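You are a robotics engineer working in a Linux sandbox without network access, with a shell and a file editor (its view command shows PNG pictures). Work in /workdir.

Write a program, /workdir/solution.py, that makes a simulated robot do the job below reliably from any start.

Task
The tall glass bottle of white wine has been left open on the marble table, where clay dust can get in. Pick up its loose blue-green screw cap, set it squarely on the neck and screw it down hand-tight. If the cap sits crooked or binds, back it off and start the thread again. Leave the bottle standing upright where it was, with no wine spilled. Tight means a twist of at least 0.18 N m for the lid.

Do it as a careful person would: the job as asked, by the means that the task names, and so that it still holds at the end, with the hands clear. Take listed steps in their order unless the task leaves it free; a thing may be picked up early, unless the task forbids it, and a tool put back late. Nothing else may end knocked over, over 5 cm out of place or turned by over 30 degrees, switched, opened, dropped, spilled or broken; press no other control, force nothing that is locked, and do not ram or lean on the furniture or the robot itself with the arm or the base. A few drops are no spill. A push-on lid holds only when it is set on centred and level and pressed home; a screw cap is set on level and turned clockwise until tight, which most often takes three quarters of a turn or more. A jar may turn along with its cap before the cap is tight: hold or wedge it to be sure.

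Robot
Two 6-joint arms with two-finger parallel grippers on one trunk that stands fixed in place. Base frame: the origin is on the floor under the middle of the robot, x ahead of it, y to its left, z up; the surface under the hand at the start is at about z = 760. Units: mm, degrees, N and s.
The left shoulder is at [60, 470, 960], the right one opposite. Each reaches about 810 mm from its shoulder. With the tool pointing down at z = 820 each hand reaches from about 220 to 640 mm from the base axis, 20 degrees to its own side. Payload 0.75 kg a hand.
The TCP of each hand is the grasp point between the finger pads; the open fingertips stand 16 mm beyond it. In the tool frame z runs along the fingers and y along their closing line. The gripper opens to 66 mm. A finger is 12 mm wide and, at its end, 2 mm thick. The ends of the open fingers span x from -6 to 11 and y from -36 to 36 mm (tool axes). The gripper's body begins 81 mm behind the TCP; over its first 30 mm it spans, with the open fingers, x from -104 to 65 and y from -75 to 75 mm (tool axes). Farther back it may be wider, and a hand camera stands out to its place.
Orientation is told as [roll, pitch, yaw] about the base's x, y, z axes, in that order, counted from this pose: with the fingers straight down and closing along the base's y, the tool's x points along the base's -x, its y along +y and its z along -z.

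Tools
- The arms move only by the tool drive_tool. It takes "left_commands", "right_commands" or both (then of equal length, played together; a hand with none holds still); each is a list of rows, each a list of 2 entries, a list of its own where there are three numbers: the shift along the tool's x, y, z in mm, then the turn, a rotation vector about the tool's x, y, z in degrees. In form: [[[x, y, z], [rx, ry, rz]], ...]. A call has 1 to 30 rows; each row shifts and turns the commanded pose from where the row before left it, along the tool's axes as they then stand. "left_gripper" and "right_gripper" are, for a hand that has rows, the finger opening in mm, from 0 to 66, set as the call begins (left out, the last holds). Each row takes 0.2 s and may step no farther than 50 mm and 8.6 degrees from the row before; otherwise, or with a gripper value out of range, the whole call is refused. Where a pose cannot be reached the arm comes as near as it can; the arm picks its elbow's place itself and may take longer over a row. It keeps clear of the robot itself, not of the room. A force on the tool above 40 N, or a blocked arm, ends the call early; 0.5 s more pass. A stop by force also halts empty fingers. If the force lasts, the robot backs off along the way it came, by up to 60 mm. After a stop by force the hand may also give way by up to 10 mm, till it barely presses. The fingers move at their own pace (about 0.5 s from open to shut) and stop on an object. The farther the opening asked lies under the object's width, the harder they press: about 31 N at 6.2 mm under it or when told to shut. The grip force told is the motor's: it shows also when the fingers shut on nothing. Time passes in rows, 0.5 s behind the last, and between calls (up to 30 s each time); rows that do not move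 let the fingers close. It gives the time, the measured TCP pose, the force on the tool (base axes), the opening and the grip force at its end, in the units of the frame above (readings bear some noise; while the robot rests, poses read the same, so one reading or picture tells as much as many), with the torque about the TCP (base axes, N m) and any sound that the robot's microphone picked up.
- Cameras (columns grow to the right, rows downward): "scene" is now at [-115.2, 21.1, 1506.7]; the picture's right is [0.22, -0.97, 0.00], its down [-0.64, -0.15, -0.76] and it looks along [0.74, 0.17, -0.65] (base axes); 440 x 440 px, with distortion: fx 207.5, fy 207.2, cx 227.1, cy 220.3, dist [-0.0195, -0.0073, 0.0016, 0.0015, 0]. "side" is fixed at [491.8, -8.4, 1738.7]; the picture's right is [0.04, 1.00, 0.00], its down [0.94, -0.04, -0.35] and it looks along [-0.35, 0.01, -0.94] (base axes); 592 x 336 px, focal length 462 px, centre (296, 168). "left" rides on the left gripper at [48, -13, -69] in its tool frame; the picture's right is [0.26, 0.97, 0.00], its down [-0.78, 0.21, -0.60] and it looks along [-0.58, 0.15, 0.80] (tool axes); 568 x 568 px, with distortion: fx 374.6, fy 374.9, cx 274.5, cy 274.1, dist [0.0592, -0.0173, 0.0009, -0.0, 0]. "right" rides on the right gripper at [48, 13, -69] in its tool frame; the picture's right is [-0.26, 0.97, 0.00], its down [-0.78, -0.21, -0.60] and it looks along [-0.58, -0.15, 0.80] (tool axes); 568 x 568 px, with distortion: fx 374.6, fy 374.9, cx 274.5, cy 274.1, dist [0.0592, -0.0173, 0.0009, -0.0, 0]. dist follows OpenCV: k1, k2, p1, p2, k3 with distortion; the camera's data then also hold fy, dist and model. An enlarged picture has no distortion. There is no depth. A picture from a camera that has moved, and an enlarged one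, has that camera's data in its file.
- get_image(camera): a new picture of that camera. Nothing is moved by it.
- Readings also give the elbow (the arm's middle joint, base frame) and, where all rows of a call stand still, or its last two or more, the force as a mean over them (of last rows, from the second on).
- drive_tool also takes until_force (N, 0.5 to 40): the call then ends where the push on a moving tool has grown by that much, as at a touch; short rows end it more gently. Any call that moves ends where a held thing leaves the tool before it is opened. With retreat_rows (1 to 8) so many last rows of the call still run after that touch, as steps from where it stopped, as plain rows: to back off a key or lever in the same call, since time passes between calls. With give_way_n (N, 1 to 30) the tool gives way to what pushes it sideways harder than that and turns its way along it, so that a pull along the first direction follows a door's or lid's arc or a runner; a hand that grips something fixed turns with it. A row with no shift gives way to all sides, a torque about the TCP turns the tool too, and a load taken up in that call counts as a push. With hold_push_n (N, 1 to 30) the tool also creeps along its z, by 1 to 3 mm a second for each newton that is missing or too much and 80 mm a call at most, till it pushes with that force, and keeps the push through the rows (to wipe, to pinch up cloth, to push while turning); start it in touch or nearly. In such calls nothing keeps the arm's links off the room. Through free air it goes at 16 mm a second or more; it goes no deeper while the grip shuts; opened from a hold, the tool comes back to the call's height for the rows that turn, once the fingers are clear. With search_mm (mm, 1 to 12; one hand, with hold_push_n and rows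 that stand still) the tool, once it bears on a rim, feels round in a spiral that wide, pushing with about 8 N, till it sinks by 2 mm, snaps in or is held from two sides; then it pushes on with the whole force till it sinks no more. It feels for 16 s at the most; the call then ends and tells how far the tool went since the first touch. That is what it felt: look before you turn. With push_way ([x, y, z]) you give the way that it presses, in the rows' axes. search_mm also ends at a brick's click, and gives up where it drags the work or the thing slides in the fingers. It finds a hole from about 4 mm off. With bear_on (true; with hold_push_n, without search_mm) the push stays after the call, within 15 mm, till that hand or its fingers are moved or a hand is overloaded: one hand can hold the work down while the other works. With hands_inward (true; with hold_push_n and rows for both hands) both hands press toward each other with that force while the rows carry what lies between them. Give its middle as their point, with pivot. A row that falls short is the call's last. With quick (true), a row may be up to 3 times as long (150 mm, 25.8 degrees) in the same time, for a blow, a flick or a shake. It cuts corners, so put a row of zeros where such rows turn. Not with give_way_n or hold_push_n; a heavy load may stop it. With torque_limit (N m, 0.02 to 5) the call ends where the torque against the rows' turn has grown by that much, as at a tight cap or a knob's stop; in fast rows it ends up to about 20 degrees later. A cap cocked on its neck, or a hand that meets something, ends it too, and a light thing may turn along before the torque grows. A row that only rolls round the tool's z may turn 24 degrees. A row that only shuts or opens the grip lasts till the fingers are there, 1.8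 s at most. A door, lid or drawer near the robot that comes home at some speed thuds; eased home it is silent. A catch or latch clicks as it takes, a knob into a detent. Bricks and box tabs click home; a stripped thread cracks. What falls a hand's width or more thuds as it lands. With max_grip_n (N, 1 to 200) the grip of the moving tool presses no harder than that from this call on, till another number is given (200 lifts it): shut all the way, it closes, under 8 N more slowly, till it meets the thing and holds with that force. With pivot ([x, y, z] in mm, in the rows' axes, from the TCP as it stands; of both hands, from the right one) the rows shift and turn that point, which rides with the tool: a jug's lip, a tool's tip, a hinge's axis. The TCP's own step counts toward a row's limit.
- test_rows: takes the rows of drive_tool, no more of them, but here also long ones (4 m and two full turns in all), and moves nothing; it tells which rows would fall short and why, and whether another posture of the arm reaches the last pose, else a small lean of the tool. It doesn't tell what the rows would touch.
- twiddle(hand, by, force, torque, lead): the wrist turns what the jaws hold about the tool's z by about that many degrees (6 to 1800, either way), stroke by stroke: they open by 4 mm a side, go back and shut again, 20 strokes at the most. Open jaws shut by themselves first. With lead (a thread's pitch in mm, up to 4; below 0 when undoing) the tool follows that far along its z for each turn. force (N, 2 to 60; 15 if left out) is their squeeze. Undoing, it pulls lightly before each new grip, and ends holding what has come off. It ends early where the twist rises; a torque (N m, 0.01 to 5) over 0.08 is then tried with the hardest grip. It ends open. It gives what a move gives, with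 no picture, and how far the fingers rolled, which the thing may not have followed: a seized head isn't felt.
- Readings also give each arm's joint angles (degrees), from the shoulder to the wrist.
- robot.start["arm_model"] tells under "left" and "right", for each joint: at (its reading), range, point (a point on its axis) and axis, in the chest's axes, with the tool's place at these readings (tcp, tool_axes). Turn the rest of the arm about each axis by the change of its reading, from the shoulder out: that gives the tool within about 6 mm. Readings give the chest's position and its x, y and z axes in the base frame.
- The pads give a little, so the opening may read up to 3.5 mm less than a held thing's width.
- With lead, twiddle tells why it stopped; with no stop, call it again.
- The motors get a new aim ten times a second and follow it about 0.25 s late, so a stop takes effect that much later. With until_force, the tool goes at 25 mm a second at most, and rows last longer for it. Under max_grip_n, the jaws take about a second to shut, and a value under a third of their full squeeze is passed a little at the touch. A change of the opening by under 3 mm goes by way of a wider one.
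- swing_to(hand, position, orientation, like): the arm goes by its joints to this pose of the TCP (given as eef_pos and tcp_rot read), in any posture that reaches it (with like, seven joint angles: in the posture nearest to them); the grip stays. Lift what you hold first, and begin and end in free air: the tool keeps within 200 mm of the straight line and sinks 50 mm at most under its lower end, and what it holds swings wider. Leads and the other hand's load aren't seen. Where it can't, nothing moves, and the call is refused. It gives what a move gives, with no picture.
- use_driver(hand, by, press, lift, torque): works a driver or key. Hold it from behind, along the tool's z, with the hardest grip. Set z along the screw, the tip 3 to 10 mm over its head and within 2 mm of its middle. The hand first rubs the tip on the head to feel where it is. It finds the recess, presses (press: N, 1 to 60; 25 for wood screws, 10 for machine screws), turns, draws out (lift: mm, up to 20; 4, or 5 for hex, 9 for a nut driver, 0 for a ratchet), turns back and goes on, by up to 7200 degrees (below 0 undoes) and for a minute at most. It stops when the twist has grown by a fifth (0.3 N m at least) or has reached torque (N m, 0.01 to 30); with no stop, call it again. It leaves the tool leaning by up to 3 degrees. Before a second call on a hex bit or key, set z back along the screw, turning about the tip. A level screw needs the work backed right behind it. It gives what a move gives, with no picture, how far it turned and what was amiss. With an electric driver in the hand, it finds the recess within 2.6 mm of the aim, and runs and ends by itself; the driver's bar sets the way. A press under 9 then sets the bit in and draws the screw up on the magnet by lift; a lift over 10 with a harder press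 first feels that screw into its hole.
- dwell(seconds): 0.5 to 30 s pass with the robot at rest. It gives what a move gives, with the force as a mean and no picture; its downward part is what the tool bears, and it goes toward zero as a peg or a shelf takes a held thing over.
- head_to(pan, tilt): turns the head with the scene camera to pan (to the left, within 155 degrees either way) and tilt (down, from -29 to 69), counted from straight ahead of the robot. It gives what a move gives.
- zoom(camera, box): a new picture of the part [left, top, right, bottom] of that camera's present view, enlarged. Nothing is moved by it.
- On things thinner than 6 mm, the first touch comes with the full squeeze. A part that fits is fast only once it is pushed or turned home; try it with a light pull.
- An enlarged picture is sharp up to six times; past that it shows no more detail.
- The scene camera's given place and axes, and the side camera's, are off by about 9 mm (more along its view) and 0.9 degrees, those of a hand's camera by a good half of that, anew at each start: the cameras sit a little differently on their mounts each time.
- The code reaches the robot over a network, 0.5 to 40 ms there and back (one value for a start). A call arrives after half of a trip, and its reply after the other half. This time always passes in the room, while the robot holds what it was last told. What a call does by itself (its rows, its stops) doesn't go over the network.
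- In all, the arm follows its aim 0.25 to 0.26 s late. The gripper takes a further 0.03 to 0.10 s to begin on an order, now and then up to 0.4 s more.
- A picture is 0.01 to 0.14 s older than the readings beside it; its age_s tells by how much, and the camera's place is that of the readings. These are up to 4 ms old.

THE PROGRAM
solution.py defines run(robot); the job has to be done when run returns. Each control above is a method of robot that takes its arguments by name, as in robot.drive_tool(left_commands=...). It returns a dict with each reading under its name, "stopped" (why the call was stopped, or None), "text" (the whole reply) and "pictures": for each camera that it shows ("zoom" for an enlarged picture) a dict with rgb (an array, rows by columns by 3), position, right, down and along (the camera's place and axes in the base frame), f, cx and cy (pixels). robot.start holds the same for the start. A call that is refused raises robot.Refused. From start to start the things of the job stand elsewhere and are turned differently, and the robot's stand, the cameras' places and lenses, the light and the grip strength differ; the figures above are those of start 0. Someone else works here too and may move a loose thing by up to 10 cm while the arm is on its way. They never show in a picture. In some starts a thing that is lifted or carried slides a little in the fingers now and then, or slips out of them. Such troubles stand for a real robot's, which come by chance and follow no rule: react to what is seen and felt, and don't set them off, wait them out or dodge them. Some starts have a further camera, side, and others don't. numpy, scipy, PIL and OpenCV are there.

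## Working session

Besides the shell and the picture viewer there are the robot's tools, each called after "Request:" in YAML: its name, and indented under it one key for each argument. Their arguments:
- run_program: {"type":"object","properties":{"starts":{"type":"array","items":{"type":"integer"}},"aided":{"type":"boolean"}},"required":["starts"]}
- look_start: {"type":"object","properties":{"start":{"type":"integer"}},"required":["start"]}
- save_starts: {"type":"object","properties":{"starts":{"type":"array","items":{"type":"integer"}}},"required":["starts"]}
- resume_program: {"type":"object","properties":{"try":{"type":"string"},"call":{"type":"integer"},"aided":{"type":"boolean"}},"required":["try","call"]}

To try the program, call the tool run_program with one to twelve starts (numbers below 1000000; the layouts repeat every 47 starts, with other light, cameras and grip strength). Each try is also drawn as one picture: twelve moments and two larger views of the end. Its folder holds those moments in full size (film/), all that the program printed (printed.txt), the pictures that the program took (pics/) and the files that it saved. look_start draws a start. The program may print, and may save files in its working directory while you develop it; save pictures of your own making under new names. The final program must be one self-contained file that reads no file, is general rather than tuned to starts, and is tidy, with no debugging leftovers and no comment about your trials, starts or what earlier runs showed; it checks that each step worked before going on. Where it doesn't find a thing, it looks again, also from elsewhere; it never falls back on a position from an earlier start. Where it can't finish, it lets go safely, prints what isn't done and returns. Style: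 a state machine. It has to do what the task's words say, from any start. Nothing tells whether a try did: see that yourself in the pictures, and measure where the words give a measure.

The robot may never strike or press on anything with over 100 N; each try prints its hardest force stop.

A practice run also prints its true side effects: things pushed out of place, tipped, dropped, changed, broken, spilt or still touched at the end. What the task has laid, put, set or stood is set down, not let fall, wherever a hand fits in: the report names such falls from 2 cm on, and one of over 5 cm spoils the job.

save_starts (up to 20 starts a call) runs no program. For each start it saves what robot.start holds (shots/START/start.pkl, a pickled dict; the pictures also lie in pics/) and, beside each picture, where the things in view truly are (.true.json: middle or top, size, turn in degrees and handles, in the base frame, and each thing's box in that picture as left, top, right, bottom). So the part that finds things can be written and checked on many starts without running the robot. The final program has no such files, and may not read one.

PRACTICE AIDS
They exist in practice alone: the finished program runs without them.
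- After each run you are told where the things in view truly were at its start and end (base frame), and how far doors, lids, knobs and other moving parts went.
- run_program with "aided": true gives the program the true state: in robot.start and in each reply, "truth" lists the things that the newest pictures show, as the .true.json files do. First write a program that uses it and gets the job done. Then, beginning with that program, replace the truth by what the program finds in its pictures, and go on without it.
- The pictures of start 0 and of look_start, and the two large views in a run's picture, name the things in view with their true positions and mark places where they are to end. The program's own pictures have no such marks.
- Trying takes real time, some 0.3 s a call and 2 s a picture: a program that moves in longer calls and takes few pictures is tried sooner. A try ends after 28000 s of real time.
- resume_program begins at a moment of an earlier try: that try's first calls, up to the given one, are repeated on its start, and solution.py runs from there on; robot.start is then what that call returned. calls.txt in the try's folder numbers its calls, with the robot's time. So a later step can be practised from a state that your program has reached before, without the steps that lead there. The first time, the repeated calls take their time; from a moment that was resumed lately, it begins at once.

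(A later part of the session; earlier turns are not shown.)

```bash
cd /workdir && cat dev/p1_geom.py dev/p3_rig.py
```

```text
import copy
import itertools
from collections import Counter
from dataclasses import dataclass, field

import cv2
import numpy as np
from scipy import ndimage, sparse
from scipy.optimize import least_squares
from scipy.spatial import KDTree
from scipy.spatial.transform import Rotation

UP = np.array([0.0, 0.0, 1.0])
FINGERS_DOWN = np.diag([-1.0, 1.0, -1.0])
JOINTS = [0, 1, 3, 4, 5, 6]
HANDS = ("left", "right")


# ---------------------------------------------------------------- geometry

def unit(v):
    v = np.asarray(v, float)
    return v / np.maximum(np.linalg.norm(v, axis=-1, keepdims=True), 1e-12)


def rot(vector):
    """Rotation matrix of a rotation vector in degrees."""
    return cv2.Rodrigues(np.radians(np.asarray(vector, float)))[0]


def rotvec(matrix):
    return Rotation.from_matrix(matrix).as_rotvec(degrees=True)


def angle_between(a, b):
    return float(np.degrees(np.arccos(np.clip(unit(a) @ unit(b), -1, 1))))


def azimuth(v):
    return float(np.degrees(np.arctan2(v[1], v[0])))


def heading(degrees):
    return np.array([np.cos(np.radians(degrees)), np.sin(np.radians(degrees)), 0.0])


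def wrap(degrees):
    return (degrees + 180.0) % 360.0 - 180.0


def turn_onto(a, b):
    """The shortest rotation vector that turns the direction a onto b."""
    return unit(np.cross(a, b)) * angle_between(a, b)


def leaning(towards, lean):
    """Tool axes with the fingers raised by `lean` from straight down to the compass way `towards`."""
    return rot([0, 0, towards]) @ rot([0, -lean, 0]) @ FINGERS_DOWN


def skew(v):
    out = np.zeros(v.shape[:-1] + (3, 3))
    out[..., 0, 1], out[..., 0, 2], out[..., 1, 2] = -v[..., 2], v[..., 1], -v[..., 0]
    return out - np.swapaxes(out, -1, -2)


@dataclass
class Pose:
    p: np.ndarray
    R: np.ndarray

    def __mul__(self, other):
        return Pose(self.p + self.R @ other.p, self.R @ other.R)

    def inverse(self):
        return Pose(-self.R.T @ self.p, self.R.T)

    def outer(self, points):
        return np.asarray(points, float) @ self.R.T + self.p

    def inner(self, points):
        return (np.asarray(points, float) - self.p) @ self.R

    def shifted(self, by):
        return Pose(self.p + by, self.R)

    def turned(self, vector, about):
        turn = rot(vector)
        return Pose(about + turn @ (self.p - about), turn @ self.R)

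    def minus(self, other):
        """Shift (mm) and turn (degrees), in base axes, that lead from `other` to this pose."""
        return np.r_[self.p - other.p, rotvec(self.R @ other.R.T)]

    def plus(self, step):
        return Pose(self.p + step[:3], rot(step[3:]) @ self.R)


class View:
    """A picture with its lens and the pose of its camera."""

    def __init__(self, camera, picture, joints=None):
        self.camera, self.joints, self.rgb = camera, joints, picture["rgb"]
        self.f = float(picture["f"])
        self.K = np.array([[self.f, 0, picture["cx"] - 0.5],
                           [0, picture.get("fy", self.f), picture["cy"] - 0.5], [0, 0, 1]])
        self.dist = np.array(picture.get("dist", np.zeros(5)), float)
        u, _, vt = np.linalg.svd(np.array([picture["right"], picture["down"], picture["along"]]).T)
        self.told = self.pose = Pose(np.array(picture["position"], float), u @ vt)
        self.size = np.array(self.rgb.shape[1::-1])

    def project(self, points):
        """Pixels of base-frame points; what lies far outside the lens's field lands far off the picture."""
        local = self.pose.inner(points)
        x = local[..., :2] / np.maximum(local[..., 2:], 1e-3)
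        r2 = np.minimum((x * x).sum(-1, keepdims=True), 2.5)
        k1, k2, p1, p2, k3 = self.dist
        tangential = np.array([p2, p1])
        x = x * (1 + r2 * (k1 + r2 * (k2 + r2 * k3)) + 2 * np.clip(x @ tangential, -0.1, 0.1)[..., None]) + r2 * tangential
        return np.clip(x * self.K.diagonal()[:2] + self.K[:2, 2], -3e4, 3e4)

    def normalised(self, pixels):
        return cv2.undistortPoints(np.asarray(pixels, float).reshape(-1, 1, 2), self.K, self.dist)[:, 0]

    def rays(self, pixels):
        x = self.normalised(pixels)
        return unit(np.c_[x, np.ones(len(x))] @ self.pose.R.T)

    def at_height(self, pixel, z):
        ray = self.rays(pixel)[0]
        return self.pose.p + ray * (z - self.pose.p[2]) / min(ray[2], -1e-3)

    def shows(self, pixels, margin=0):
        return ((pixels >= margin) & (pixels <= self.size - 1 - margin)).all(-1)

    def scale(self, point):
        """Pixels per mm at a point."""
        return self.f / max(self.pose.inner(point)[2], 1.0)

    def robot_mask(self, width):
        """The near-black patches at least `width` pixels wide: fingers, arms and the robot's stand."""
        dark = (self.rgb.max(2) < 75) & (np.ptp(self.rgb, axis=2) < 28)
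        return cv2.morphologyEx(dark.astype(np.uint8), cv2.MORPH_OPEN, np.ones((int(width) | 1,) * 2))


class Chain:
    """Kinematics of one arm: three joints that place the wrist and three that meet in it."""

    def __init__(self, model, chest):
        self.axes = unit(np.array(model["axis"])[JOINTS] @ chest.R.T)
        self.points = chest.outer(np.array(model["point"])[JOINTS])
        self.home = chest * Pose(np.array(model["tcp"]), Rotation.from_matrix(np.array(model["tool_axes"]).T).as_matrix())
        self.home, self.axes, self.points = self.frames(-np.array(model["at"])[JOINTS])
        self.limits = np.array(model["range"])[JOINTS]
        self.shoulder, elbow, wrist = self.points[[1, 2, 4]]
        self.upper, self.fore = np.linalg.norm(elbow - self.shoulder), np.linalg.norm(wrist - elbow)
        self.hand = np.linalg.norm(self.home.p - wrist)
        self.crook = angle_between(elbow - self.shoulder, wrist - elbow)

    def frames(self, q):
        """The tool's pose and each joint's axis and point at the joint angles q."""
        link, axes, points = Pose(np.zeros(3), np.eye(3)), [], []
        for axis, point, angle in zip(self.axes, self.points, q):
            axes.append(link.R @ axis)
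            points.append(link.outer(point))
            turn = rot(axis * angle)
            link = link * Pose(point - turn @ point, turn)
        return link * self.home, np.array(axes), np.array(points)

    def pose(self, q):
        return self.frames(q)[0]

    def jacobian(self, q, at=None):
        tool, axes, points = self.frames(q)
        return np.r_[np.radians(np.cross(axes, (tool.p if at is None else at) - points)).T, axes.T]

    def spare_reach(self, pose):
        return self.upper + self.fore - np.linalg.norm(pose.p - self.hand * pose.R[:, 2] - self.shoulder)

    def solutions(self, pose):
        """Elbow-up joint angles for a pose: one set for each way of bending the wrist."""
        reach = pose.p - self.hand * pose.R[:, 2] - self.shoulder
        span = np.linalg.norm(reach)
        if not 100 < span < self.upper + self.fore:
            return []
        at_shoulder, at_wrist = (np.degrees(np.arccos((a * a + span * span - b * b) / (2 * a * span)))
                                 for a, b in ((self.upper, self.fore), (self.fore, self.upper)))
        q = np.zeros(6)
        q[:3] = (azimuth(reach) * self.axes[0, 2], angle_between(reach, UP) - at_shoulder - self.crook,
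                 at_shoulder + at_wrist + self.crook)
        straight, axes, _ = self.frames(q)
        basis = np.array([np.cross(axes[4], axes[3]), axes[4], axes[3]]).T
        turn = basis.T @ pose.R @ straight.R.T @ basis
        roll, bend, spin = np.degrees([np.arctan2(turn[1, 2], turn[0, 2]), np.arccos(np.clip(turn[2, 2], -1, 1)),
                                       np.arctan2(turn[2, 1], -turn[2, 0])])
        sense = np.sign(axes[3] @ axes[5])
        both = [np.r_[q[:3], wrap(np.array([roll + flip, side * bend, sense * (spin + flip)]))]
                for side, flip in ((1, 0), (-1, 180))]
        return [s for s in both if (s > self.limits[:, 0] + 3).all() and (s < self.limits[:, 1] - 3).all()]

    def nearest(self, pose, like):
        return min(self.solutions(pose), key=lambda q: np.abs(q - like).sum(), default=None)


# ---------------------------------------------------------------- the robot

OUT_OF_REACH = "out of reach"


class Trouble(Exception):
    """A step did not work out."""


class Arm:
    """One arm in terms of true tool poses. Its commands lead each joint by what friction holds it back."""

    def __init__(self, rig, name):
        self.rig, self.name, self.chain = rig, name, rig.chains[name]
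        self.command = self.told()
        self.learned = np.zeros((2, 6))
        self.shut = False

    def read(self, what):
        return np.array(self.rig.reading[f"{self.name}_{what}"])

    def told(self):
        turn = Rotation.from_euler("xyz", self.read("tcp_rot"), degrees=True).as_matrix()
        return Pose(self.read("eef_pos"), turn @ FINGERS_DOWN)

    def joints(self):
        return self.read("joint angles")[JOINTS]

    def opening(self):
        return float(self.read("gripper_width"))

    def grips(self):
        return self.shut and self.opening() > 15

    def offsets(self):
        return self.rig.calibration.offsets(self.name)

    def tool(self):
        return self.rig.calibration.true(self.name, self.joints(), self.told())

    def posture(self, told=None):
        """True joint angles, finer than their readings, for the told pose or one near it."""
        q = self.joints()
        for _ in range(2):
            miss = (told or self.told()).minus(self.chain.pose(q))
            q = q + np.linalg.lstsq(np.r_[self.chain.jacobian(q), 0.03 * np.eye(6)], np.r_[miss, np.zeros(6)], rcond=None)[0]
        return q + self.offsets()

    def postures(self, poses):
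        """True joint angles along true poses, each nearest to the one before."""
        out, q = [], self.posture()
        for pose in poses:
            q = self.chain.nearest(pose, q)
            if q is None:
                raise Trouble(f"the {self.name} arm cannot reach {np.round(pose.p)}")
            out.append(q)
        return out

    def leads(self, q):
        """How far a command must lead each joint to move it down (first row) or up (second row)."""
        lever = np.hypot(*(self.chain.frames(q)[2][4] - self.chain.shoulder)[:2]) - 250
        middle, half = [0, -0.0035 * lever, -0.1, 0, 0, 0], [0.15, 0.8 + 0.0017 * lever, 0.5, 0.2, 0.3, 0.2]
        return middle + np.outer([-1, 1], half) + self.learned

    def aims(self, route, speed):
        """Aims through true postures at `speed` mm a row, and the sense in which each joint moves last."""
        q, aims, sense = self.posture(), [], np.zeros(6, int)
        lead = self.posture(self.command) - q
        for goal in route:
            fine = [self.chain.pose(between) for between in np.linspace(q, goal, 9)]
            steps = 8 * np.array([b.minus(a) for a, b in zip(fine, fine[1:])])
            count = max(np.linalg.norm(steps[:, :3], axis=1).max() / speed, np.abs(goal - q).max() / 9,
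                        np.linalg.norm(steps[:, 3:], axis=1).max() / min(7.0, 0.4 * speed + 2))
            moving = np.abs(goal - q) > 0.02
            sense[moving] = np.sign(goal - q)[moving]
            for between in np.linspace(q, goal, int(count) + 2)[1:]:
                lead = np.where(sense, np.choose(sense > 0, self.leads(between)), lead)
                aims.append(self.chain.pose(between + lead - self.offsets()))
            q = goal
        return aims, sense

    def rows(self, aims):
        rows, last = [], self.command
        for aim in aims:
            way = aim.minus(last)
            count = int(max(np.linalg.norm(way[:3]) / 48, np.linalg.norm(way[3:]) / 8.3)) + 1
            poses = [last.plus(way * share) for share in np.linspace(0, 1, count + 1)]
            steps = [a.inverse() * b for a, b in zip(poses, poses[1:])]
            rows += [[step.p.tolist(), rotvec(step.R).tolist()] for step in steps]
            last = aim
        return rows

    def drive(self, aims, **options):
        """Play aims (poses as the motors count them). Returns why it stopped, if it did."""
        return self.rig.drive({self: aims}, **options)

    def go(self, route, speed=30.0, learn=0.0):
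        """Move through true postures; `learn` is the share of the last miss that is put down to friction."""
        aims, sense = self.aims(route, speed)
        before, stopped = self.posture(), self.drive(aims)
        if stopped and stopped != OUT_OF_REACH:
            raise Trouble(f"the {self.name} arm was stopped: {stopped}")
        if not stopped:
            miss = (route[-1] - self.posture()) * sense
            miss = np.where(np.abs(self.posture() - before) < 0.05, np.maximum(miss, 0.15), miss)
            self.learned[(sense > 0).astype(int), range(6)] += learn * sense * np.clip(miss, -0.8, 0.8)
            self.learned = np.clip(self.learned, -1.2, 1.2)
        return stopped

    def swing(self, posture):
        """Go by the joints to a true posture. Past a straight wrist the robot has to find its own way."""
        if self.go([posture], learn=0.5):
            q = posture - self.offsets()
            aim = self.chain.pose(q)
            turn = Rotation.from_matrix(aim.R @ FINGERS_DOWN).as_euler("xyz", degrees=True)
            stopped = self.rig.call("swing_to", hand=self.name, position=aim.p.tolist(), orientation=turn.tolist(),
                                    like=np.insert(q, 2, 0.0).tolist())["stopped"]
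            self.command = self.told() if stopped else aim
            if stopped:
                raise Trouble(f"the {self.name} arm was stopped: {stopped}")

    def line(self, goal, speed=15.0, learn=0.5):
        """Go straight to a true pose."""
        start = self.tool()
        way = goal.minus(start)
        count = int(max(np.linalg.norm(way[:3]) / speed, np.linalg.norm(way[3:]) / 5)) + 1
        route = self.postures([start.plus(way * share) for share in np.linspace(0, 1, count + 1)[1:]])
        self.go(route, 1.6 * speed + 8, learn)

    def correct(self, goal, height, learn=0.7):
        """One small move toward a true pose. The sticky lifting joints rest while the height is good enough."""
        q, miss = self.posture(), goal.minus(self.tool())
        weights = np.array([3, 3, 1.5 if abs(miss[2]) > height else 0.2, 1.2, 1.2, 1.2])
        jacobian, free = self.chain.jacobian(q) * weights[:, None], np.ones(6)
        for least in (0, 0.06, 0.06):
            step = np.linalg.lstsq(np.r_[jacobian * free, 0.3 * np.eye(6)], np.r_[miss * weights, np.zeros(6)], rcond=None)[0]
            free *= np.abs(step) > least * np.array([0.5, 2, 2.5, 1.5, 1.5, 3])
        self.go([q + step * free], 8.0, learn)

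    def settle(self, goal, across=0.7, height=1.5, tries=8):
        """Correct the command until the tool stands at a true pose. Returns what is missing."""
        for _ in range(tries):
            miss = goal.minus(self.tool())
            if np.hypot(*miss[:2]) < across and abs(miss[2]) < height and np.linalg.norm(miss[3:]) < 1.5:
                break
            self.correct(goal, height)
        return goal.minus(self.tool())

    def ease(self):
        """Stop straining against friction and against what the hand holds or touches."""
        q = self.posture()
        self.drive([self.chain.pose(q + self.leads(q).mean(0) - self.offsets())])

    def grip(self, opening):
        """Set the fingers and wait for them. Returns the opening that they reach."""
        self.shut = opening == 0
        self.drive([self.command] * 3, **{f"{self.name}_gripper": opening})
        return self.opening()


class Rig:
    """The robot's arms, cameras and latest readings."""

    def __init__(self, robot):
        self.robot, self.reading = robot, dict(robot.start)
        chest = Pose(np.array(self.reading["chest position"]), np.array(self.reading["chest axes"]).T)
        self.chains = {hand: Chain(self.reading["arm_model"][hand], chest) for hand in HANDS}
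        self.calibration = Calibration(self.chains)
        self.arms = {hand: Arm(self, hand) for hand in HANDS}
        self.lenses = {}

    def call(self, control, **arguments):
        reply = getattr(self.robot, control)(**arguments)
        self.reading.update(reply)
        return reply

    def _view(self, camera, picture):
        view = View(camera, picture, self.arms[camera].joints() if camera in HANDS else None)
        view.pose = self.calibration.camera_pose(view)
        return view

    def look(self, camera):
        view = self._view(camera, self.call("get_image", camera=camera)["pictures"][camera])
        self.lenses[camera] = view, self.arms[camera].told() if camera in HANDS else None
        return view

    def lens(self, camera):
        """The camera's whole field as it stands now, with an old picture in it."""
        view, tool = self.lenses[camera]
        view = copy.copy(view)
        if camera in HANDS:
            view.told, view.joints = self.arms[camera].told() * tool.inverse() * view.told, self.arms[camera].joints()
        view.pose = self.calibration.camera_pose(view)
        return view

    def zoom(self, camera, points, margin):
        """An enlarged picture of some points and `margin` mm round them."""
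        lens, points = self.lens(camera), np.atleast_2d(points)
        pixels = np.clip(lens.project(points), 0, lens.size)
        half = np.ptp(pixels, axis=0).max() / 2 + margin * lens.scale(points.mean(0))
        half = np.clip(half, lens.size.max() / 12, lens.size.min() / 2 - 1)
        middle = np.clip((pixels.min(0) + pixels.max(0)) / 2, half + 0.5, lens.size - half - 0.5)
        box = np.r_[middle - half, middle + half].tolist()
        return self._view(camera, self.call("zoom", camera=camera, box=box)["pictures"]["zoom"])

    def turn_head(self, pan, tilt):
        self.call("head_to", pan=pan, tilt=tilt)
        self.look("scene")

    def drive(self, aims, **options):
        """Play the aims of one arm or of both. Returns why it stopped, if it did."""
        rows = {arm: arm.rows(path) for arm, path in aims.items()}
        length, stopped = max(map(len, rows.values())), None
        for first in range(0, length, 30):
            part = {f"{arm.name}_commands": (own + [[[0, 0, 0], [0, 0, 0]]] * (length - len(own)))[first:first + 30]
                    for arm, own in rows.items()}
            reply = self.call("drive_tool", **part, **options)
            stopped = reply["stopped"] or (OUT_OF_REACH if OUT_OF_REACH in reply["text"] else None)
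            if stopped:
                break
        for arm, path in aims.items():
            arm.command = arm.told() if stopped else path[-1]
        return stopped
```

```bash
cd /workdir && cat dev/p4_things.py dev/p6_plan.py
```

```text
# ---------------------------------------------------------------- the things

TABLE = 760.0
CAP_RADIUS, CAP_HEIGHT = 16.5, 24.0
BOTTLE_HEIGHT, FOOT_RADIUS = 296.0, 36.0
BOTTLE_PROFILE = np.array([(4, 39.3), (120, 39.4), (140, 37.0), (165, 30.3), (190, 24.3), (215, 17.8), (235, 14.0),
                           (274, 13.4), (292, 14.1)])
COLLAR_RADIUS, COLLAR_DEPTH = 15.2, 27.3
SEAT_DEPTH, SNUG_DEPTH, TIGHT_DEPTH = 17.2, 18.9, 20.2    # how far the cap covers the neck along its thread


def bottle_radius(height):
    return np.maximum(np.interp(height, *BOTTLE_PROFILE.T), 15.5)


@dataclass
class Body:
    """A round thing: the middle of its opening, its axis, and how well its outline matched a picture."""
    p: np.ndarray
    axis: np.ndarray = field(default_factory=UP.copy)
    match: float = 0.0

    def seen_from(self, pose):
        return Body(pose.inner(self.p), self.axis @ pose.R, self.match)

    def carried_by(self, pose):
        return Body(pose.outer(self.p), pose.R @ self.axis, self.match)

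    @property
    def middle(self):
        return self.p + CAP_HEIGHT / 2 * self.axis

    @property
    def tilt(self):
        return angle_between(self.axis, UP)

    def turned_to(self, axis):
        """The cap with the same middle and another axis."""
        return Body(self.middle - CAP_HEIGHT / 2 * unit(axis), unit(axis), self.match)


@dataclass
class Shape:
    """Edges of a round thing. Walls are (radius, height, radius, height). Rings are (radius, height, rounding, kind):
    "top" and "bottom" end the thing, a "ridge" shows on the camera's side, and so does a "lip" that ends it below."""
    walls: list
    rings: list
    spacing: float = 1.0

    def outline(self, body, eye):
        """Points on the edges seen from `eye`, the edges' directions and the outward directions there."""
        above = (eye - body.p) @ body.axis
        toward = eye - body.p - above * body.axis
        distance, toward = np.linalg.norm(toward), unit(toward)
        side, parts = np.cross(body.axis, toward), []
        for r0, h0, r1, h1 in self.walls:
            count = max(int(abs(h1 - h0) / self.spacing), 1)
            share, slope = (np.arange(count) + 0.5) / count, (r1 - r0) / (h1 - h0)
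            r, h = r0 + (r1 - r0) * share, h0 + (h1 - h0) * share
            turn = np.arccos(np.clip((r - slope * (h - above)) / distance, -1, 1))
            parts += [np.c_[r, h, sign * turn, np.full((count, 3), (slope, 0, 1)), np.zeros(count)] for sign in (1, -1)]
        for r, h, rounding, kind in self.rings:
            rim, end = np.arccos(min(r / distance, 1)), {"top": 1, "bottom": -1, "ridge": 0, "lip": -9}[kind]
            first, last = {"ridge": (-rim - 0.4, rim + 0.4), "lip": (0.3 - rim, rim - 0.3)}.get(
                kind, (rim, 2 * np.pi - rim) if end * (above - h) > 0 else (-rim, rim))
            count = int(np.pi * (r + rounding) / self.spacing)
            turn = first + (last - first) * (np.arange(count) + 0.5) / count
            grazing = unit(np.c_[np.full(count, abs(above - h)), end * np.abs(distance * np.cos(turn) - r)])
            parts.append(np.c_[(r, h) + rounding * grazing, turn, np.full((count, 4), (0, 1, 0, end))])
        r, h, turn, d_radius, d_turn, d_height, end = np.concatenate(parts).T[..., None]
        radial, around = np.cos(turn) * toward + np.sin(turn) * side, np.cos(turn) * side - np.sin(turn) * toward
        return body.p + r * radial + h * body.axis, d_radius * radial + d_turn * around + d_height * body.axis, \
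            radial + end * body.axis


CAP_WALLS, CAP_TOP = [(15.6, 3.5, 15.6, 16.5), (15.9, 18.5, 15.9, 22)], (14.4, 22.3, 1.5, "top")
CAP = Shape(CAP_WALLS + [(15.45, -2, 15.45, 1)], [CAP_TOP, (14.4, -2.7, 0.9, "bottom")])
CAP_ON_NECK = Shape(CAP.walls, [CAP_TOP, (15.0, -4.2, 0, "lip")])
CAP_ON_TABLE = Shape(CAP_WALLS, [CAP_TOP, (15.6, 0.2, 0, "bottom")])
NECK = Shape([(13.4, -46, 13.4, -30), (14.1, -16.5, 14.1, -4.5), (13.25, -23.5, 13.25, -19.5)],
             [(15.3, -25.5, 0, "ridge"), (13.4, -2.85, 0, "top")])
BOTTLE = Shape([(r0, h0 - BOTTLE_HEIGHT, r1, h1 - BOTTLE_HEIGHT) for (h0, r0), (h1, r1) in zip(BOTTLE_PROFILE, BOTTLE_PROFILE[1:])],
               NECK.rings + [(35, 4 - BOTTLE_HEIGHT, 4, "bottom")], 3.0)


# ---------------------------------------------------------------- planning

HAND_BOXES = [((-27, 27), (-76, 76), (-112, -80)), ((-106, -27), (-25, 25), (-135, -81)),
              ((27, 66), (-28, 28), (-105, -60)), ((-40, 40), (-35, 35), (-230, -112))]
HAND_BODY = np.array([point for box in HAND_BOXES for point in
                      itertools.product(*(np.linspace(low, high, (high - low) // 18 + 2) for low, high in box))])
HELD_CAP = np.array(list(itertools.product((-10, 8, 26), (-16, 0, 16), (-6, 13, 32))))
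FOREARM_RADIUS = 45.0
FULLY_OPEN, LOOSE = 66.0, 50.0
HOLD_DEPTH, MOST_TIP = 53.0, 13
HOLD_RUN_UP, PICK_RUN_UP, HOVER = 75.0, 80.0, 40.0


def finger_points(opening):
    return np.array([(x, side * (opening / 2 + thick * (3 + 25 * s)), 16 - 86 * s) for s in np.linspace(0, 1, 8)
                     for x in np.linspace(-6 - 30 * s, 11 + 25 * s, 3) for thick in (0, 1) for side in (1, -1)])


def hand_points(opening):
    return np.r_[HAND_BODY, finger_points(opening)]


def arm_points(chain, q, hand):
    """Points on a hand, given in its tool frame, and round its forearm."""
    tool, axes, joints = chain.frames(q)
    ring = np.array([rot(turn * unit(joints[4] - joints[2])) @ axes[2] for turn in range(0, 360, 45)])
    return np.r_[tool.outer(hand), (np.linspace(joints[2], joints[4], 16)[:, None] + FOREARM_RADIUS * ring).reshape(-1, 3)]


def bottle_clearance(points, mouth):
    above = points[:, 2] - mouth[2]
    beside = np.hypot(*(points[:, :2] - mouth[:2]).T) - bottle_radius(BOTTLE_HEIGHT + above)
    return np.where(above > 0, np.hypot(np.maximum(beside, 0), above), beside).min()


def backed_off(pose, distance):
    return pose.shifted(-distance * pose.R[:, 2])


def pick_pose(cap, axes):
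    """The tool's pose for a cap on the table: near the fingertips, which stay clear of the table."""
    return Pose(cap + 9.5 * UP - 6.5 * axes[:, 2], axes)


def carrying_pose(held, rim, towards, lean):
    """The tool's pose that has the held cap upright with the middle of its opening at `rim`."""
    axes = leaning(towards, lean)
    axes = rot(turn_onto(axes @ held.axis, UP)) @ axes
    return Pose(rim - axes @ held.p, axes)


def turning_pose(cap, towards, lean):
    """The tool's pose for a cap on the neck: deep in the fingers and clear of the glass."""
    return Pose(cap + 3.0 * UP, leaning(towards, lean))


def tipping(mouth, towards, angle):
    """The motion that tips the bottle over the edge of its foot, to meet a hand that points to a compass way."""
    edge = mouth - BOTTLE_HEIGHT * UP - FOOT_RADIUS * heading(towards)
    return Pose(np.zeros(3), np.eye(3)).turned(angle * heading(towards - 90), edge)


def holding_pose(mouth, towards, lean, tip):
    return Pose(tipping(mouth, towards, tip).outer(mouth - HOLD_DEPTH * UP), leaning(towards, lean))


def best_aim(misses, way):
    """Where to aim the cap, after it has landed on the rim at these offsets. The cameras err most along the fingers."""
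    errors = np.random.default_rng(0).normal(0, (1.2, 0.7, 0), (600, 3)) @ rot(way * UP).T

    def goes_in(offset):
        return 1 / (1 + np.exp((np.linalg.norm(offset + errors, axis=1) - 1.6) / 0.4))

    belief = np.prod([np.ones(len(errors))] + [1 - 0.9 * goes_in(miss) for miss in misses], axis=0)
    return max(-errors, key=lambda aim: goes_in(aim) @ belief)


@dataclass
class Plan:
    """The capper works with its fingers at `lean`. It sets the cap on from the compass way `seating` and turns it from
    the first way of `stroke` to the second. The helper watches, and takes the neck if it can: `hold` is its way, its
    lean and how far the bottle must tip toward it."""
    capper: str
    helper: str
    lean: float
    seating: float
    stroke: tuple
    hold: tuple
    merit: float

    @property
    def grasp(self):
        return self.capper, self.lean

    @property
    def holds_upright(self):
        return bool(self.hold) and self.hold[2] == 0


class Planner:
    """Chooses the hands, their ways of approach and paths that keep clear of the bottle and of each other."""

    def __init__(self, chains):
        self.chains, self.failed = chains, []

    def posture(self, hand, pose, spare=20.0):
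        """Joint angles with the least wrist roll for a pose that is neither far out nor cramped, else None."""
        chain = self.chains[hand]
        wrist = pose.p - chain.hand * pose.R[:, 2] - chain.shoulder
        if chain.spare_reach(pose) < spare or np.hypot(*wrist[:2]) < 125:
            return None
        options = [q for q in chain.solutions(pose) if -95 < q[4] < 116]
        return min(options, key=lambda q: abs(q[3]) + abs(q[5]), default=None)

    def straight_way(self, hand, point):
        return azimuth(point - self.chains[hand].shoulder)

    def holds(self, hand, mouth):
        """Ways to take the neck from the side, each with its drawback. The bottle is tipped only if need be."""
        straight, found = self.straight_way(hand, mouth), []
        for tip in range(0, MOST_TIP + 1):
            for lean, turn in itertools.product((90, 78), (0, 15, -15, 30, -30)):
                hold = straight + turn, lean + 0.7 * tip, tip
                pose = holding_pose(mouth, *hold)
                if all(self.posture(hand, backed_off(pose, d), 15) is not None for d in (0, HOLD_RUN_UP)):
                    if bottle_clearance(pose.outer(HAND_BODY), mouth) > 12:
                        found.append((hold, 0.2 * abs(turn) + 0.5 * (90 - lean) + 30 * bool(tip)))
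            if found:
                break
        return found

    def watching_pose(self, plan, mouth):
        """Where the helper's camera has a near side view of the neck."""
        if plan.hold:
            return backed_off(holding_pose(mouth, *plan.hold), HOLD_RUN_UP)
        for distance, turn, lean in itertools.product(range(130, 560, 20), (0, 20, -20, 40, -40), (85, 70)):
            pose = backed_off(holding_pose(mouth, self.straight_way(plan.helper, mouth) + turn, lean), distance)
            if self.posture(plan.helper, pose) is not None:
                return pose
        raise Trouble("no place to watch the neck from")

    def turning_ways(self, hand, mouth, lean, reserve):
        """Compass ways from which the hand can work on the neck, with some reach in reserve."""
        ways = self.straight_way(hand, mouth) + np.arange(-100, 101, 5)
        postures = [self.posture(hand, turning_pose(mouth - 8 * UP, way, lean), reserve) for way in ways]
        return [way for way, q in zip(ways, postures) if q is not None and abs(q[4]) > 15]

    def beside(self, hold, hand, mouth, lean, ways):
        """Those of the ways that stay in reach and clear of the other hand while that holds the neck."""
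        tipped = tipping(mouth, hold[0], hold[2])
        holding = KDTree(holding_pose(mouth, *hold).outer(hand_points(26)))
        for way in ways:
            pose = tipped * turning_pose(mouth - 8 * UP, way, lean)
            gaps = holding.query(pose.outer(hand_points(LOOSE)), distance_upper_bound=25)[0]
            if gaps.min() > 8 and gaps[:len(HAND_BODY)].min() > 20 and self.posture(hand, pose, 8) is not None:
                yield way

    def seating_ways(self, hand, mouth, lean, ways, watching):
        """The merit of each way to set the cap on. Two cameras fix it best when they look askew to each other."""
        hovering = {way: turning_pose(mouth + (HOVER + CAP_HEIGHT) * UP, way, lean) for way in ways}
        return {way: min(self.chains[hand].spare_reach(pose), 38) - abs(abs(wrap(way - watching - 180)) - 45) / 2
                for way, pose in hovering.items() if self.posture(hand, pose, 6) is not None}

    def plans(self, mouth):
        """Ways to do the job at the bottle, the best first. Those like the ones that have failed count for less."""
        found = []
        for (capper, helper), (lean, reserve) in itertools.product((HANDS, HANDS[::-1]), ((45, 30), (53, 30), (53, 10))):
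            ways = self.turning_ways(capper, mouth, lean, reserve)
            for hold, drawback in [*self.holds(helper, mouth), (None, 100)]:
                free = list(self.beside(hold, capper, mouth, lean, ways)) if hold else ways
                seatings = self.seating_ways(capper, mouth, lean, free, hold[0] if hold else self.straight_way(helper, mouth))
                drawback += lean - 15 - reserve + sum(3 + 4 * np.allclose(old.hold or 0, hold or 0, atol=6)
                                                      for old in self.failed[1:] if old.capper == capper)
                for (i, low), (j, high) in itertools.combinations(enumerate(free), 2):
                    within = [way for way in seatings if low <= way <= high]
                    if within and 5 <= j - i <= 10 and high - low < 5 * (j - i) + 1:
                        skewed = abs((low + high) / 2 - self.straight_way(capper, mouth))
                        spare = min(self.chains[capper].spare_reach(turning_pose(mouth, way, lean)) for way in (low, high))
                        merit = high - low - drawback - 0.2 * skewed + 0.2 * min(spare, 70)
                        found.append(Plan(capper, helper, lean, max(within, key=seatings.get), (high, low), hold, merit))
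        return sorted(found, key=lambda plan: -plan.merit)

    def pick(self, hand, lean, cap, mouth):
        """The best pose to take the cap from the table, and its merit."""
        best, distance = (None, -np.inf), np.linalg.norm(cap - self.chains[hand].shoulder)
        for turn in range(-70, 71, 10):
            pose = pick_pose(cap, leaning(self.straight_way(hand, cap) + turn, lean))
            stations = [pose, backed_off(pose, PICK_RUN_UP / 2), backed_off(pose, PICK_RUN_UP)]
            postures = [self.posture(hand, station) for station in stations]
            if any(q is None for q in postures):
                continue
            swept = np.concatenate([station.outer(hand_points(FULLY_OPEN)) for station in stations])
            room, beyond = bottle_clearance(swept, mouth), max(swept[:, 0].max() - max(cap[0], mouth[0]) - 45, 0)
            straight_wrist = max(14 - min(abs(q[4]) for q in postures), 0) * (2.0 if turn else 0.3)
            merit = min(room, 20) + 0.3 * min(room, 40) - 0.15 * abs(turn) - straight_wrist - 0.04 * distance - 0.5 * beyond
            if room > 8 and merit > best[1]:
                best = pose, merit
        return best

    def choose(self, cap, mouth, begun=None):
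        """The plan and the pick, if any, that go best together. The hand of a plan `begun` already has the cap."""
        options = {}
        for plan in self.plans(mouth):
            if plan.grasp not in options:
                pose, merit = (None, 30) if begun and plan.grasp == begun.grasp else self.pick(*plan.grasp, cap, mouth)
                options[plan.grasp] = plan.merit + merit, plan, pose
        if not options:
            raise Trouble("no hand reaches the neck")
        return max(options.values(), key=lambda option: option[0])[1:]

    def grasps(self, hand, cap, way, mouth):
        """The tool's axes for all grasps of a cap on the table that are in reach and clear of the bottle."""
        found = []
        for turn, lean in itertools.product(range(0, 360, 15), (-35, -20, 0, 20, 35, 45)):
            pose = pick_pose(cap, leaning(way + turn, lean))
            stations = pose, backed_off(pose, PICK_RUN_UP)
            if all(self.posture(hand, station, 12) is not None for station in stations):
                swept = np.concatenate([station.outer(hand_points(FULLY_OPEN)) for station in stations])
                if bottle_clearance(swept, mouth) > 10 and swept[:, 0].max() < max(cap[0], mouth[0]) + 90:
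                    found.append(pose.R)
        return np.reshape(found, (-1, 3, 3))

    def turning_over(self, cap, places, mouth):
        """A hand, its axes to take the cap, and its axes and a place to set it down upright, or ready for that.
        Places from which the cap can be brought to the neck come first."""
        takes = {hand: [axes for axes in self.grasps(hand, cap.middle, azimuth(cap.axis), mouth)
                        if not 0.1 < abs(axes[:, 1] @ cap.axis) < 0.99] for hand in HANDS}
        options = []
        for place in places:
            handy = self.choose(place, mouth)[1] is not None
            puts = {hand: self.grasps(hand, place, 0, mouth) for hand in HANDS}
            ready = np.concatenate([np.einsum("aij,bj->abi", each, each[:, 2]).reshape(-1, 3) for each in puts.values()])
            ready = np.r_[ready[np.abs(ready[:, 2]) < 0.3], [UP]]
            for hand in HANDS:
                for take, put in itertools.product(takes[hand], puts[hand]):
                    axis = put @ take.T @ cap.axis
                    if axis[2] > 0.9 or abs(axis[2]) < 0.2:
                        merit = 3 * axis[2] if axis[2] > 0.9 else np.sort(ready @ axis)[-9:].mean()
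                        options.append((merit + handy, hand, take, put, place))
        if not options:
            raise Trouble("no hand can move the fallen cap")
        return max(options, key=lambda option: option[0])[1:]

    def route(self, hand, start, goal, shape, mouth, other):
        """Postures that lead from `start` to `goal` clear of the bottle, the table and the other arm's points."""
        chain, other = self.chains[hand], KDTree(other)

        def room(q):
            points = arm_points(chain, q, shape)
            return min(bottle_clearance(points, mouth), points[:, 2].min() - TABLE,
                       other.query(points, distance_upper_bound=40)[0].min())

        def safety(route):
            """The least share of the wanted room: 30 mm, and less near an end that is itself cramped."""
            path = np.concatenate([np.linspace(a, b, int(np.abs(b - a).max() / 3) + 3) for a, b in zip([start] + route, route)])
            rooms, places = np.array([room(q) for q in path]), np.array([chain.pose(q).p for q in path])
            wanted = [0.8 * rooms[end] + 0.2 * np.linalg.norm(places - places[end], axis=1) for end in (0, -1)]
            return (rooms / np.clip(np.minimum(*wanted), 1, 30))[1:].min()

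        def detours(q):
            pose = chain.pose(q)
            inward = unit((chain.shoulder - pose.p) * [1, 1, 0])
            level = unit(pose.R[:, 2] * [1, 1, 0] + 1e-3 * inward)
            shifts = [70 * UP, -60 * level, 70 * inward, 100 * UP - 60 * level, 130 * UP + 110 * inward,
                      max(mouth[2] + 70 - pose.p[2], 40) * UP]
            return [[]] + [[via] for via in (chain.nearest(pose.shifted(shift), q) for shift in shifts) if via is not None]

        def arches():
            for way in np.random.default_rng(0).normal(0, 1, (300, 7)):
                between = start + (goal - start) * np.clip(0.5 + 0.25 * way[6], 0.1, 0.9)
                via = np.clip(between + 12 * way[:6], chain.limits[:, 0] + 5, chain.limits[:, 1] - 5)
                if chain.pose(via).p[2] > chain.pose(between).p[2] + 20:
                    yield [via, goal]

        if room(goal) < 10:
            raise Trouble(f"no room for the {hand} hand")
        best, most = None, 0.5
        for route in itertools.chain(sorted((a + b + [goal] for a in detours(start) for b in detours(goal)), key=len), arches()):
            share = safety(route)
            if share > most:
                best, most = route, share
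            if share >= 1:
                break
        if best is None:
            raise Trouble(f"no clear path for the {hand} hand")
        return best
```

```bash
cd /workdir && cat dev/p2_calib.py; cat dev/harness.py dev/cock.py tools/ed.py tools/res.py
```

```text
# ---------------------------------------------------------------- self-calibration

FINGER_OUTLINE = np.r_[np.linspace((-14.6, 3.0, -24.0), (-2.3, 0.1, 15.0), 14),
                       np.linspace((-0.8, 0.1, 16.1), (6.6, 0.5, 17.0), 7),
                       np.linspace((8.3, 1.3, 15.1), (13.3, 9.15, -6.9), 14)]


class Calibration:
    """The joints' zero errors and the cameras' mounting errors, found from the room's features in many views."""

    HAND_MOUNT = np.array([3.5, 3.5, 7.5, 0.4, 0.4, 0.4])
    PRIOR = np.r_[np.tile(np.r_[1.2, 1.2, 1.2, 2.5, 2.5, 2.5, HAND_MOUNT], 2), 1.6 * HAND_MOUNT]
    PLAY = np.array([0.6, 0.6, 0.6, 0.06, 0.06, 0.06])
    JOINT = {"left": slice(0, 6), "right": slice(12, 18)}
    MOUNT = {"left": slice(6, 12), "right": slice(18, 24), "scene": slice(24, 30)}

    def __init__(self, chains):
        self.chains = chains
        self.values, self.expected, self.sigma = np.zeros(len(self.PRIOR)), np.zeros(len(self.PRIOR)), self.PRIOR.copy()

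    def offsets(self, hand):
        return self.values[self.JOINT[hand]]

    def true(self, hand, q, told):
        """Where something on the hand truly is, given where the motors say it is."""
        chain = self.chains[hand]
        return chain.pose(q + self.offsets(hand)) * chain.pose(q).inverse() * told

    def camera_pose(self, view):
        mount = self.values[self.MOUNT[view.camera]]
        pose = view.told * Pose(mount[:3], rot(mount[3:]))
        return pose if view.joints is None else self.true(view.camera, view.joints, pose)

    def fit_fingers(self, views, tool, opening):
        """Find a hand camera's mounting from the fingers' outline, which alone stays dark in all its views."""
        view, brightest = copy.copy(views[-1]), np.max([view.rgb for view in views], axis=(0, 3))
        dark = cv2.morphologyEx((brightest < 105).astype(np.uint8), cv2.MORPH_OPEN, np.ones((3, 3)))
        distance = cv2.distanceTransform(1 - dark, cv2.DIST_L2, 0) - cv2.distanceTransform(dark, cv2.DIST_L2, 0)
        distance = cv2.GaussianBlur(distance - 0.5 * np.sign(distance), (0, 0), 1.0)
        outline = FINGER_OUTLINE + [0, opening / 2, 0]
        outline = tool.outer(np.r_[outline, outline * [1, -1, 1]])

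        def misses(mount):
            view.pose = view.told * Pose(mount[:3], rot(mount[3:]))
            pixels = view.project(outline)
            return np.r_[ndimage.map_coordinates(distance, pixels.T[::-1], order=1, mode="nearest"),
                         0.5 * mount / self.HAND_MOUNT]

        grid = (np.r_[place, 0, 0, 0] for place in itertools.product(range(-12, 13, 3), range(-12, 13, 3), range(-21, 22, 7)))
        start = min(grid, key=lambda mount: np.abs(misses(mount)).sum())
        found = least_squares(misses, start, loss="soft_l1", x_scale=self.HAND_MOUNT)
        if np.percentile(np.abs(found.fun), 80) < 1.2:
            own = self.MOUNT[view.camera]
            self.values[own], self.expected[own], self.sigma[own] = found.x, found.x, np.repeat([0.3, 0.15], 3)

    def _sensitivity(self, view):
        gain = np.zeros((6, len(self.values)))
        gain[:, self.MOUNT[view.camera]] = np.kron(np.eye(2), view.pose.R)
        if view.joints is not None:
            q = view.joints + self.offsets(view.camera)
            gain[:, self.JOINT[view.camera]] = self.chains[view.camera].jacobian(q, view.pose.p)
        return gain

    @staticmethod
    def _features(view):
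        if not hasattr(view, "features"):
            mask = cv2.dilate(view.robot_mask(9), np.ones((21, 21))) == 0
            sift = cv2.SIFT_create(900, contrastThreshold=0.015, enable_precise_upscale=True)
            keys, descriptors = sift.detectAndCompute(cv2.cvtColor(view.rgb, cv2.COLOR_RGB2GRAY), mask.astype(np.uint8))
            small = [i for i, key in enumerate(keys) if key.size < 14]
            view.features = None
            if len(small) >= 15:
                descriptors = descriptors[small]
                view.features = (view.normalised([keys[i].pt for i in small]),
                                 np.sqrt(descriptors / descriptors.sum(1, keepdims=True)))
        return view.features

    def _tracks(self, views):
        """Features that are seen in three views or more: view number, track number and direction of each sighting."""
        features = [self._features(view) for view in views]
        first = np.cumsum([0] + [len(f[0]) if f else 0 for f in features])
        links = [np.zeros((0, 2), int)]
        for i, j in itertools.combinations(range(len(views)), 2):
            if not (features[i] and features[j]) or views[i].pose.R[:, 2] @ views[j].pose.R[:, 2] < 0.5:
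                continue
            (xi, di), (xj, dj) = features[i], features[j]
            distance = 2 - 2 * di @ dj.T
            two = np.partition(distance, 1, axis=1)
            a = np.flatnonzero(two[:, 0] < 0.58 * two[:, 1])
            b = distance[a].argmin(1)
            if len(a) < 14:
                continue
            _, agree = cv2.findEssentialMat(xi[a], xj[b], np.eye(3), cv2.USAC_ACCURATE, 0.999, 1.2 / views[i].f)
            if agree is not None and agree.sum() >= 12:
                links.append(np.c_[a + first[i], b + first[j]][agree[:, 0] > 0])
        links = np.concatenate(links)
        graph = sparse.coo_matrix((np.ones(len(links)), links.T), shape=(first[-1],) * 2)
        track = sparse.csgraph.connected_components(graph, directed=False)[1]
        seen_in = np.repeat(np.arange(len(views)), np.diff(first))
        sightings = np.bincount(track)
        distinct = np.bincount(np.unique(track * len(views) + seen_in) // len(views))
        keep = ((sightings >= 3) & (sightings == distinct))[track]
        directions = np.concatenate([np.zeros((0, 2))] + [f[0] for f in features if f])
        return seen_in[keep], np.unique(track[keep], return_inverse=True)[1], directions[keep]

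    def fit(self, views):
        """Bundle adjustment. Returns how many sightings of each view agree with the result."""
        seen_in, track, seen = self._tracks(views)
        if len(track) < 60:
            return np.zeros(len(views), int)
        n, count, shared = len(track), track.max() + 1, len(self.values)
        focal = np.array([min(view.f, 500) for view in views])[seen_in, None]
        sigma = np.r_[self.sigma, np.concatenate([self.PLAY * (0.1 if v.joints is None else 1) for v in views])]
        play = np.zeros((len(views), 6))

        def blocks(jacobian, owner):
            return sparse.bsr_matrix((jacobian, owner, np.arange(n + 1)),
                                     shape=(2 * n, jacobian.shape[2] * (owner.max() + 1))).tocsr()

        for step, tolerance in enumerate(np.repeat([40, 20, 10, 5, 2, 1], [4, 3, 3, 3, 4, 6])):
            for view, own in zip(views, play):
                view.pose = self.camera_pose(view).plus(own)
            R = np.array([view.pose.R for view in views])[seen_in]
            P = np.array([view.pose.p for view in views])[seen_in]
            if step in (0, 4, 7, 10):
                ray = unit(np.einsum("nij,nj->ni", R, np.c_[seen, np.ones(n)]))
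                across = np.eye(3) * 1.0001 - ray[:, :, None] * ray[:, None, :]
                lhs, rhs = np.zeros((count, 3, 3)), np.zeros((count, 3))
                np.add.at(lhs, track, across)
                np.add.at(rhs, track, np.einsum("nij,nj->ni", across, P + 800 * ray))
                points = np.linalg.solve(lhs, rhs[..., None])[..., 0]
            offset = points[track] - P
            local = np.einsum("nji,nj->ni", R, offset)
            depth = np.maximum(local[:, 2:], 30)
            residual = (local[:, :2] / depth - seen) * focal
            error = np.linalg.norm(residual, axis=1) + 1e3 * (local[:, 2] < 30)
            weight = ((1 + (error / tolerance) ** 2) ** -0.5 / max(tolerance / 2, 0.6))[:, None]
            lens = np.concatenate([np.tile(np.eye(2), (n, 1, 1)), -(local[:, :2] / depth)[..., None]], 2)
            by_point = (lens * (focal * weight / depth)[..., None]) @ R.transpose(0, 2, 1)
            by_view = np.concatenate([-by_point, np.radians(by_point @ skew(offset))], 2)
            A, B, r = blocks(by_view, seen_in), blocks(by_point, track), (residual * weight).ravel()
            inner = np.zeros((count, 3, 3))
            np.add.at(inner, track, by_point.transpose(0, 2, 1) @ by_point)
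            inner += np.eye(3) * (1e-6 + 1e-4 * (tolerance > 2) * np.trace(inner, axis1=1, axis2=2)[:, None, None])
            inner = sparse.bsr_matrix((np.linalg.inv(inner), np.arange(count), np.arange(count + 1))).tocsr()
            mixed = A.T @ B
            gain = np.c_[np.concatenate([self._sensitivity(view) for view in views]), np.eye(play.size)][:A.shape[1]]
            normal = gain.T @ (A.T @ A - mixed @ inner @ mixed.T).toarray() @ gain + np.diag(sigma ** -2)
            slope = gain.T @ (A.T @ r - mixed @ (inner @ (B.T @ r))) + np.r_[self.values - self.expected, play.ravel()] / sigma ** 2
            change = -np.linalg.solve(normal, slope)
            points -= (inner @ (B.T @ r + mixed.T @ (gain @ change))).reshape(-1, 3)
            self.values += change[:shared]
            play += change[shared:].reshape(-1, 6)
        return np.bincount(seen_in[error < 1.5], minlength=len(views))


# ---- development harness
_out=None;_rec=None
def _say(*a): print(f"[{len(_rec.log)-1}]",*a,file=_out);_out.flush()
_locate=locate
def locate(shape,view,guess,reach,tilt=1.0,height=None):
    b=_locate(shape,view,guess,reach,tilt,height);n=[k for k in('CAP','CAP_ON_TABLE','CAP_ON_NECK','NECK','BOTTLE') if globals()[k] is shape][0]
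    if not(n=='NECK' and height==1.5 or n=='CAP' and tilt==10 and reach!=10): _say(f'     {view.camera[0]} {n} {b.match:.2f}',b.p.round(1),'d',(b.p-guess.p).round(1),f'tilt {b.tilt:.1f}')
    _rec.log[-1][1].setdefault('fits',[]).append((n,b.p,b.axis,b.match,guess.p,guess.axis,reach,tilt,height));return b
_locate_cap=locate_cap
def locate_cap(view,guess,reach):
    b=_locate_cap(view,guess,reach);_say(f'     {view.camera[0]} anycap {b.match:.2f}',b.p.round(1),'d',(b.p-guess.p).round(1),f'tilt {b.tilt:.1f}');return b
_offset=offset_from_neck
def offset_from_neck(cap,view,offset,sight):
    o=_offset(cap,view,offset,sight);_say('     second view changes',(o-offset).round(1));return o
_rwr=right_way_round
def right_way_round(cap,view):
    b=_rwr(cap,view);_say('     way round',cap.axis.round(2),'->',b.axis.round(2));return b
_to=Planner.turning_over
def _turning_over(s,cap,places,mouth):
    r=_to(s,cap,places,mouth);_say('   TURN',r[0],'take z',r[1][:,2].round(2),'x',r[1][:,0].round(2),'put z',r[2][:,2].round(2),'x',r[2][:,0].round(2),'axis',cap.axis.round(2),'->',(r[2]@r[1].T@cap.axis).round(2),r[3].round());return r
Planner.turning_over=_turning_over
def _wrap(name,state):
    f=getattr(Job,name)
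    def g(self,*a,**k):
        if state: _say(name.upper(),f"t={self.rig.reading['t']:.0f}",_rec.tr());_rec.log[-1][1]['before']=name
        try: r=f(self,*a,**k)
        except Exception as e: _say('  !!',name,repr(e));raise
        if name=='seat': _say('   aim',self.aim.round(1),'misses',np.round(self.misses,1).tolist())
        if name=='survey': _say(self.rig.calibration.values.round(1).tolist());_pickle.dump(self.rig.calibration.values,open('cal.pkl','wb'))
        if name=="adopt": p=self.plan;_say("   PLAN",p.capper,p.lean,np.round(p.stroke),p.hold and np.round(p.hold),round(p.merit),'seat',round(p.seating))
        elif name=='turn_to': self._tw=getattr(self,'_tw',[])+[r];self._w=self.capper.opening(),self.capper.read('gripper_force')
        elif name=='tip_bottle': _say('   tip',a,self.capper.opening(),_rec.tr())
        elif name=='stroke':
            n=round(r[0]/(a[0][0]-a[0][1]));_say('   stroke',round(r[0]),r[1],(np.array(self._tw[-n:])-a[1][:n]).round(2),*self._w,'drift',a[2].round(1),_rec.tr())
        elif not state: _say('  ',name,*[np.round(x,2) for x in r],_rec.tr())
        return r
    g.__name__=name;setattr(Job,name,g)
for _n in 'survey find approach pick watch carry align seat turn_over come_to_cap pluck hold run_down screw inspect back_off lift_off set_down recover finish give_up'.split(): _wrap(_n,True)
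for _n in 'adopt turn_to tip_bottle stroke measure_carried measure_on_neck'.split(): _wrap(_n,False)
def run(robot):
    global _out,_rec
    _rec=Rec(robot);_out=open('diag.txt','w')
    try: Job(_rec).run()
    finally: _say('END',_rec.tr());_rec.save();_out.close()

_ck={'done':False};_seat=Job.seat
def seat(self):
    if not _ck['done']:
        _ck['done']=True;arm=self.capper
        by={4:(0,0),55:(3,0),67:(0,4),191:(-4,3),165:(6,0),91:(0,-7)}[round(self.robot.truth('white wine bottle')['centre'][1])]
        arm.settle(self.over_neck(8).shifted(np.r_[by,0]),0.7,2);_say('   INJECT drop',by,_rec.tr())
        arm.drive([arm.command]*3,**{f'{arm.name}_gripper':46});arm.drive([arm.command]*8,**{f'{arm.name}_gripper':0});_say('   after',arm.opening(),_rec.tr())
    return _seat(self)
Job.seat=seat
MOST_VISITS=7
class Ed:
    def __init__(s,name): s.p=f'/workdir/dev/{name}.py';s.s=open(s.p).read()
    def rep(s,a,b):
        assert s.s.count(a)==1,(s.s.count(a),a);s.s=s.s.replace(a,b);s.save()
    def cut(s,a,b,new):
        assert s.s.count(a)==1,(s.s.count(a),a);i=s.s.index(a);j=s.s.index(b,i+1) if b else len(s.s);s.s=s.s[:i]+new+s.s[j:];s.save()
    def save(s): open(s.p,'w').write(s.s)
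import sys,glob,re,os
for d in sorted(glob.glob(f'/workdir/runs/{sys.argv[1]}_start*'),key=lambda d:int(d.split('start')[1])):
    if not os.path.exists(d+'/diag.txt'): continue
    t=open(d+'/diag.txt').read();states=re.findall(r'^\[\d+\] ([A-Z_]{3,})',t,re.M)
    strokes=re.findall(r'stroke (\d+) (\w)',t)
    print(d.split('/')[-1],' '.join(s[:5].lower() for s in states[4:-1]),'| meas',t.count('measure_carried'),'|',' '.join(a+('!' if b=='T' else '') for a,b in strokes))
```

```bash
cd /workdir && grep -h "was stopped" runs/*/printed.txt | sed 's/[0-9.]\+/N/g' | sort | uniq -c | sort -rn | head -20; echo; grep -l "was stopped" runs/*/printed.txt; ls runs | tail -30; cat runs/037_start148/printed.txt
```

```text
      5 carry: the left arm was stopped: stopped in row N (left hand): the force on the tool passed its limit at N N (the readings are from after the stop) (hand on the other arm); the commanded pose is now the measured one
      4 turn_over: the left arm was stopped: stopped in row N (left hand): the force on the tool passed its limit at N N (the readings are from after the stop); the commanded pose is now the measured one
      1 watch: the right arm was stopped: stopped in row N (right hand): the force on the tool passed its limit at N N (the readings are from after the stop) (hand on the other arm); the commanded pose is now the measured one
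      1 the left arm was stopped: stopped in row N (left hand): the force on the tool passed its limit at N N (the readings are from after the stop); the commanded pose is now the measured one
      1 the left arm was stopped: stopped in row N (left hand): the force on the tool passed its limit at N N (the readings are from after the stop) (hand on the other arm); the commanded pose is now the measured one
      1 seat: the left arm was stopped: stopped in row N (left hand): the force on the tool passed its limit at N N (the readings are from after the stop); the commanded pose is now the measured one

runs/025_start117/printed.txt
runs/025_start118/printed.txt
runs/025_start121/printed.txt
runs/025_start122/printed.txt
runs/028_start99/printed.txt
runs/037_start148/printed.txt
032_start144
032_start145
032_start147
032_start148
032_start149
032_start150
033_start142
033_start143
033_start147
033_start148
034_start142
034_start143
034_start150
034_start151
035_start147
035_start148
035_start149
035_start152
036_start142
036_start143
036_start145
036_start147
036_start148
036_start149
037_start142
037_start143
037_start145
037_start147
037_start148
037_start149
seat: the cap is not at the neck
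turn_over: the left arm was stopped: stopped in row 5 (left hand): the force on the tool passed its limit at 40 N (the readings are from after the stop); the commanded pose is now the measured one
turn_over: the left arm was stopped: stopped in row 6 (left hand): the force on the tool passed its limit at 40 N (the readings are from after the stop); the commanded pose is now the measured one
turn_over: the left arm was stopped: stopped in row 7 (left hand): the force on the tool passed its limit at 40 N (the readings are from after the stop); the commanded pose is now the measured one
turn_over: the left arm was stopped: stopped in row 7 (left hand): the force on the tool passed its limit at 40 N (the readings are from after the stop); the commanded pose is now the measured one
turn_over: the fingers did not close on the cap
not done: the cap is not on the bottle
```

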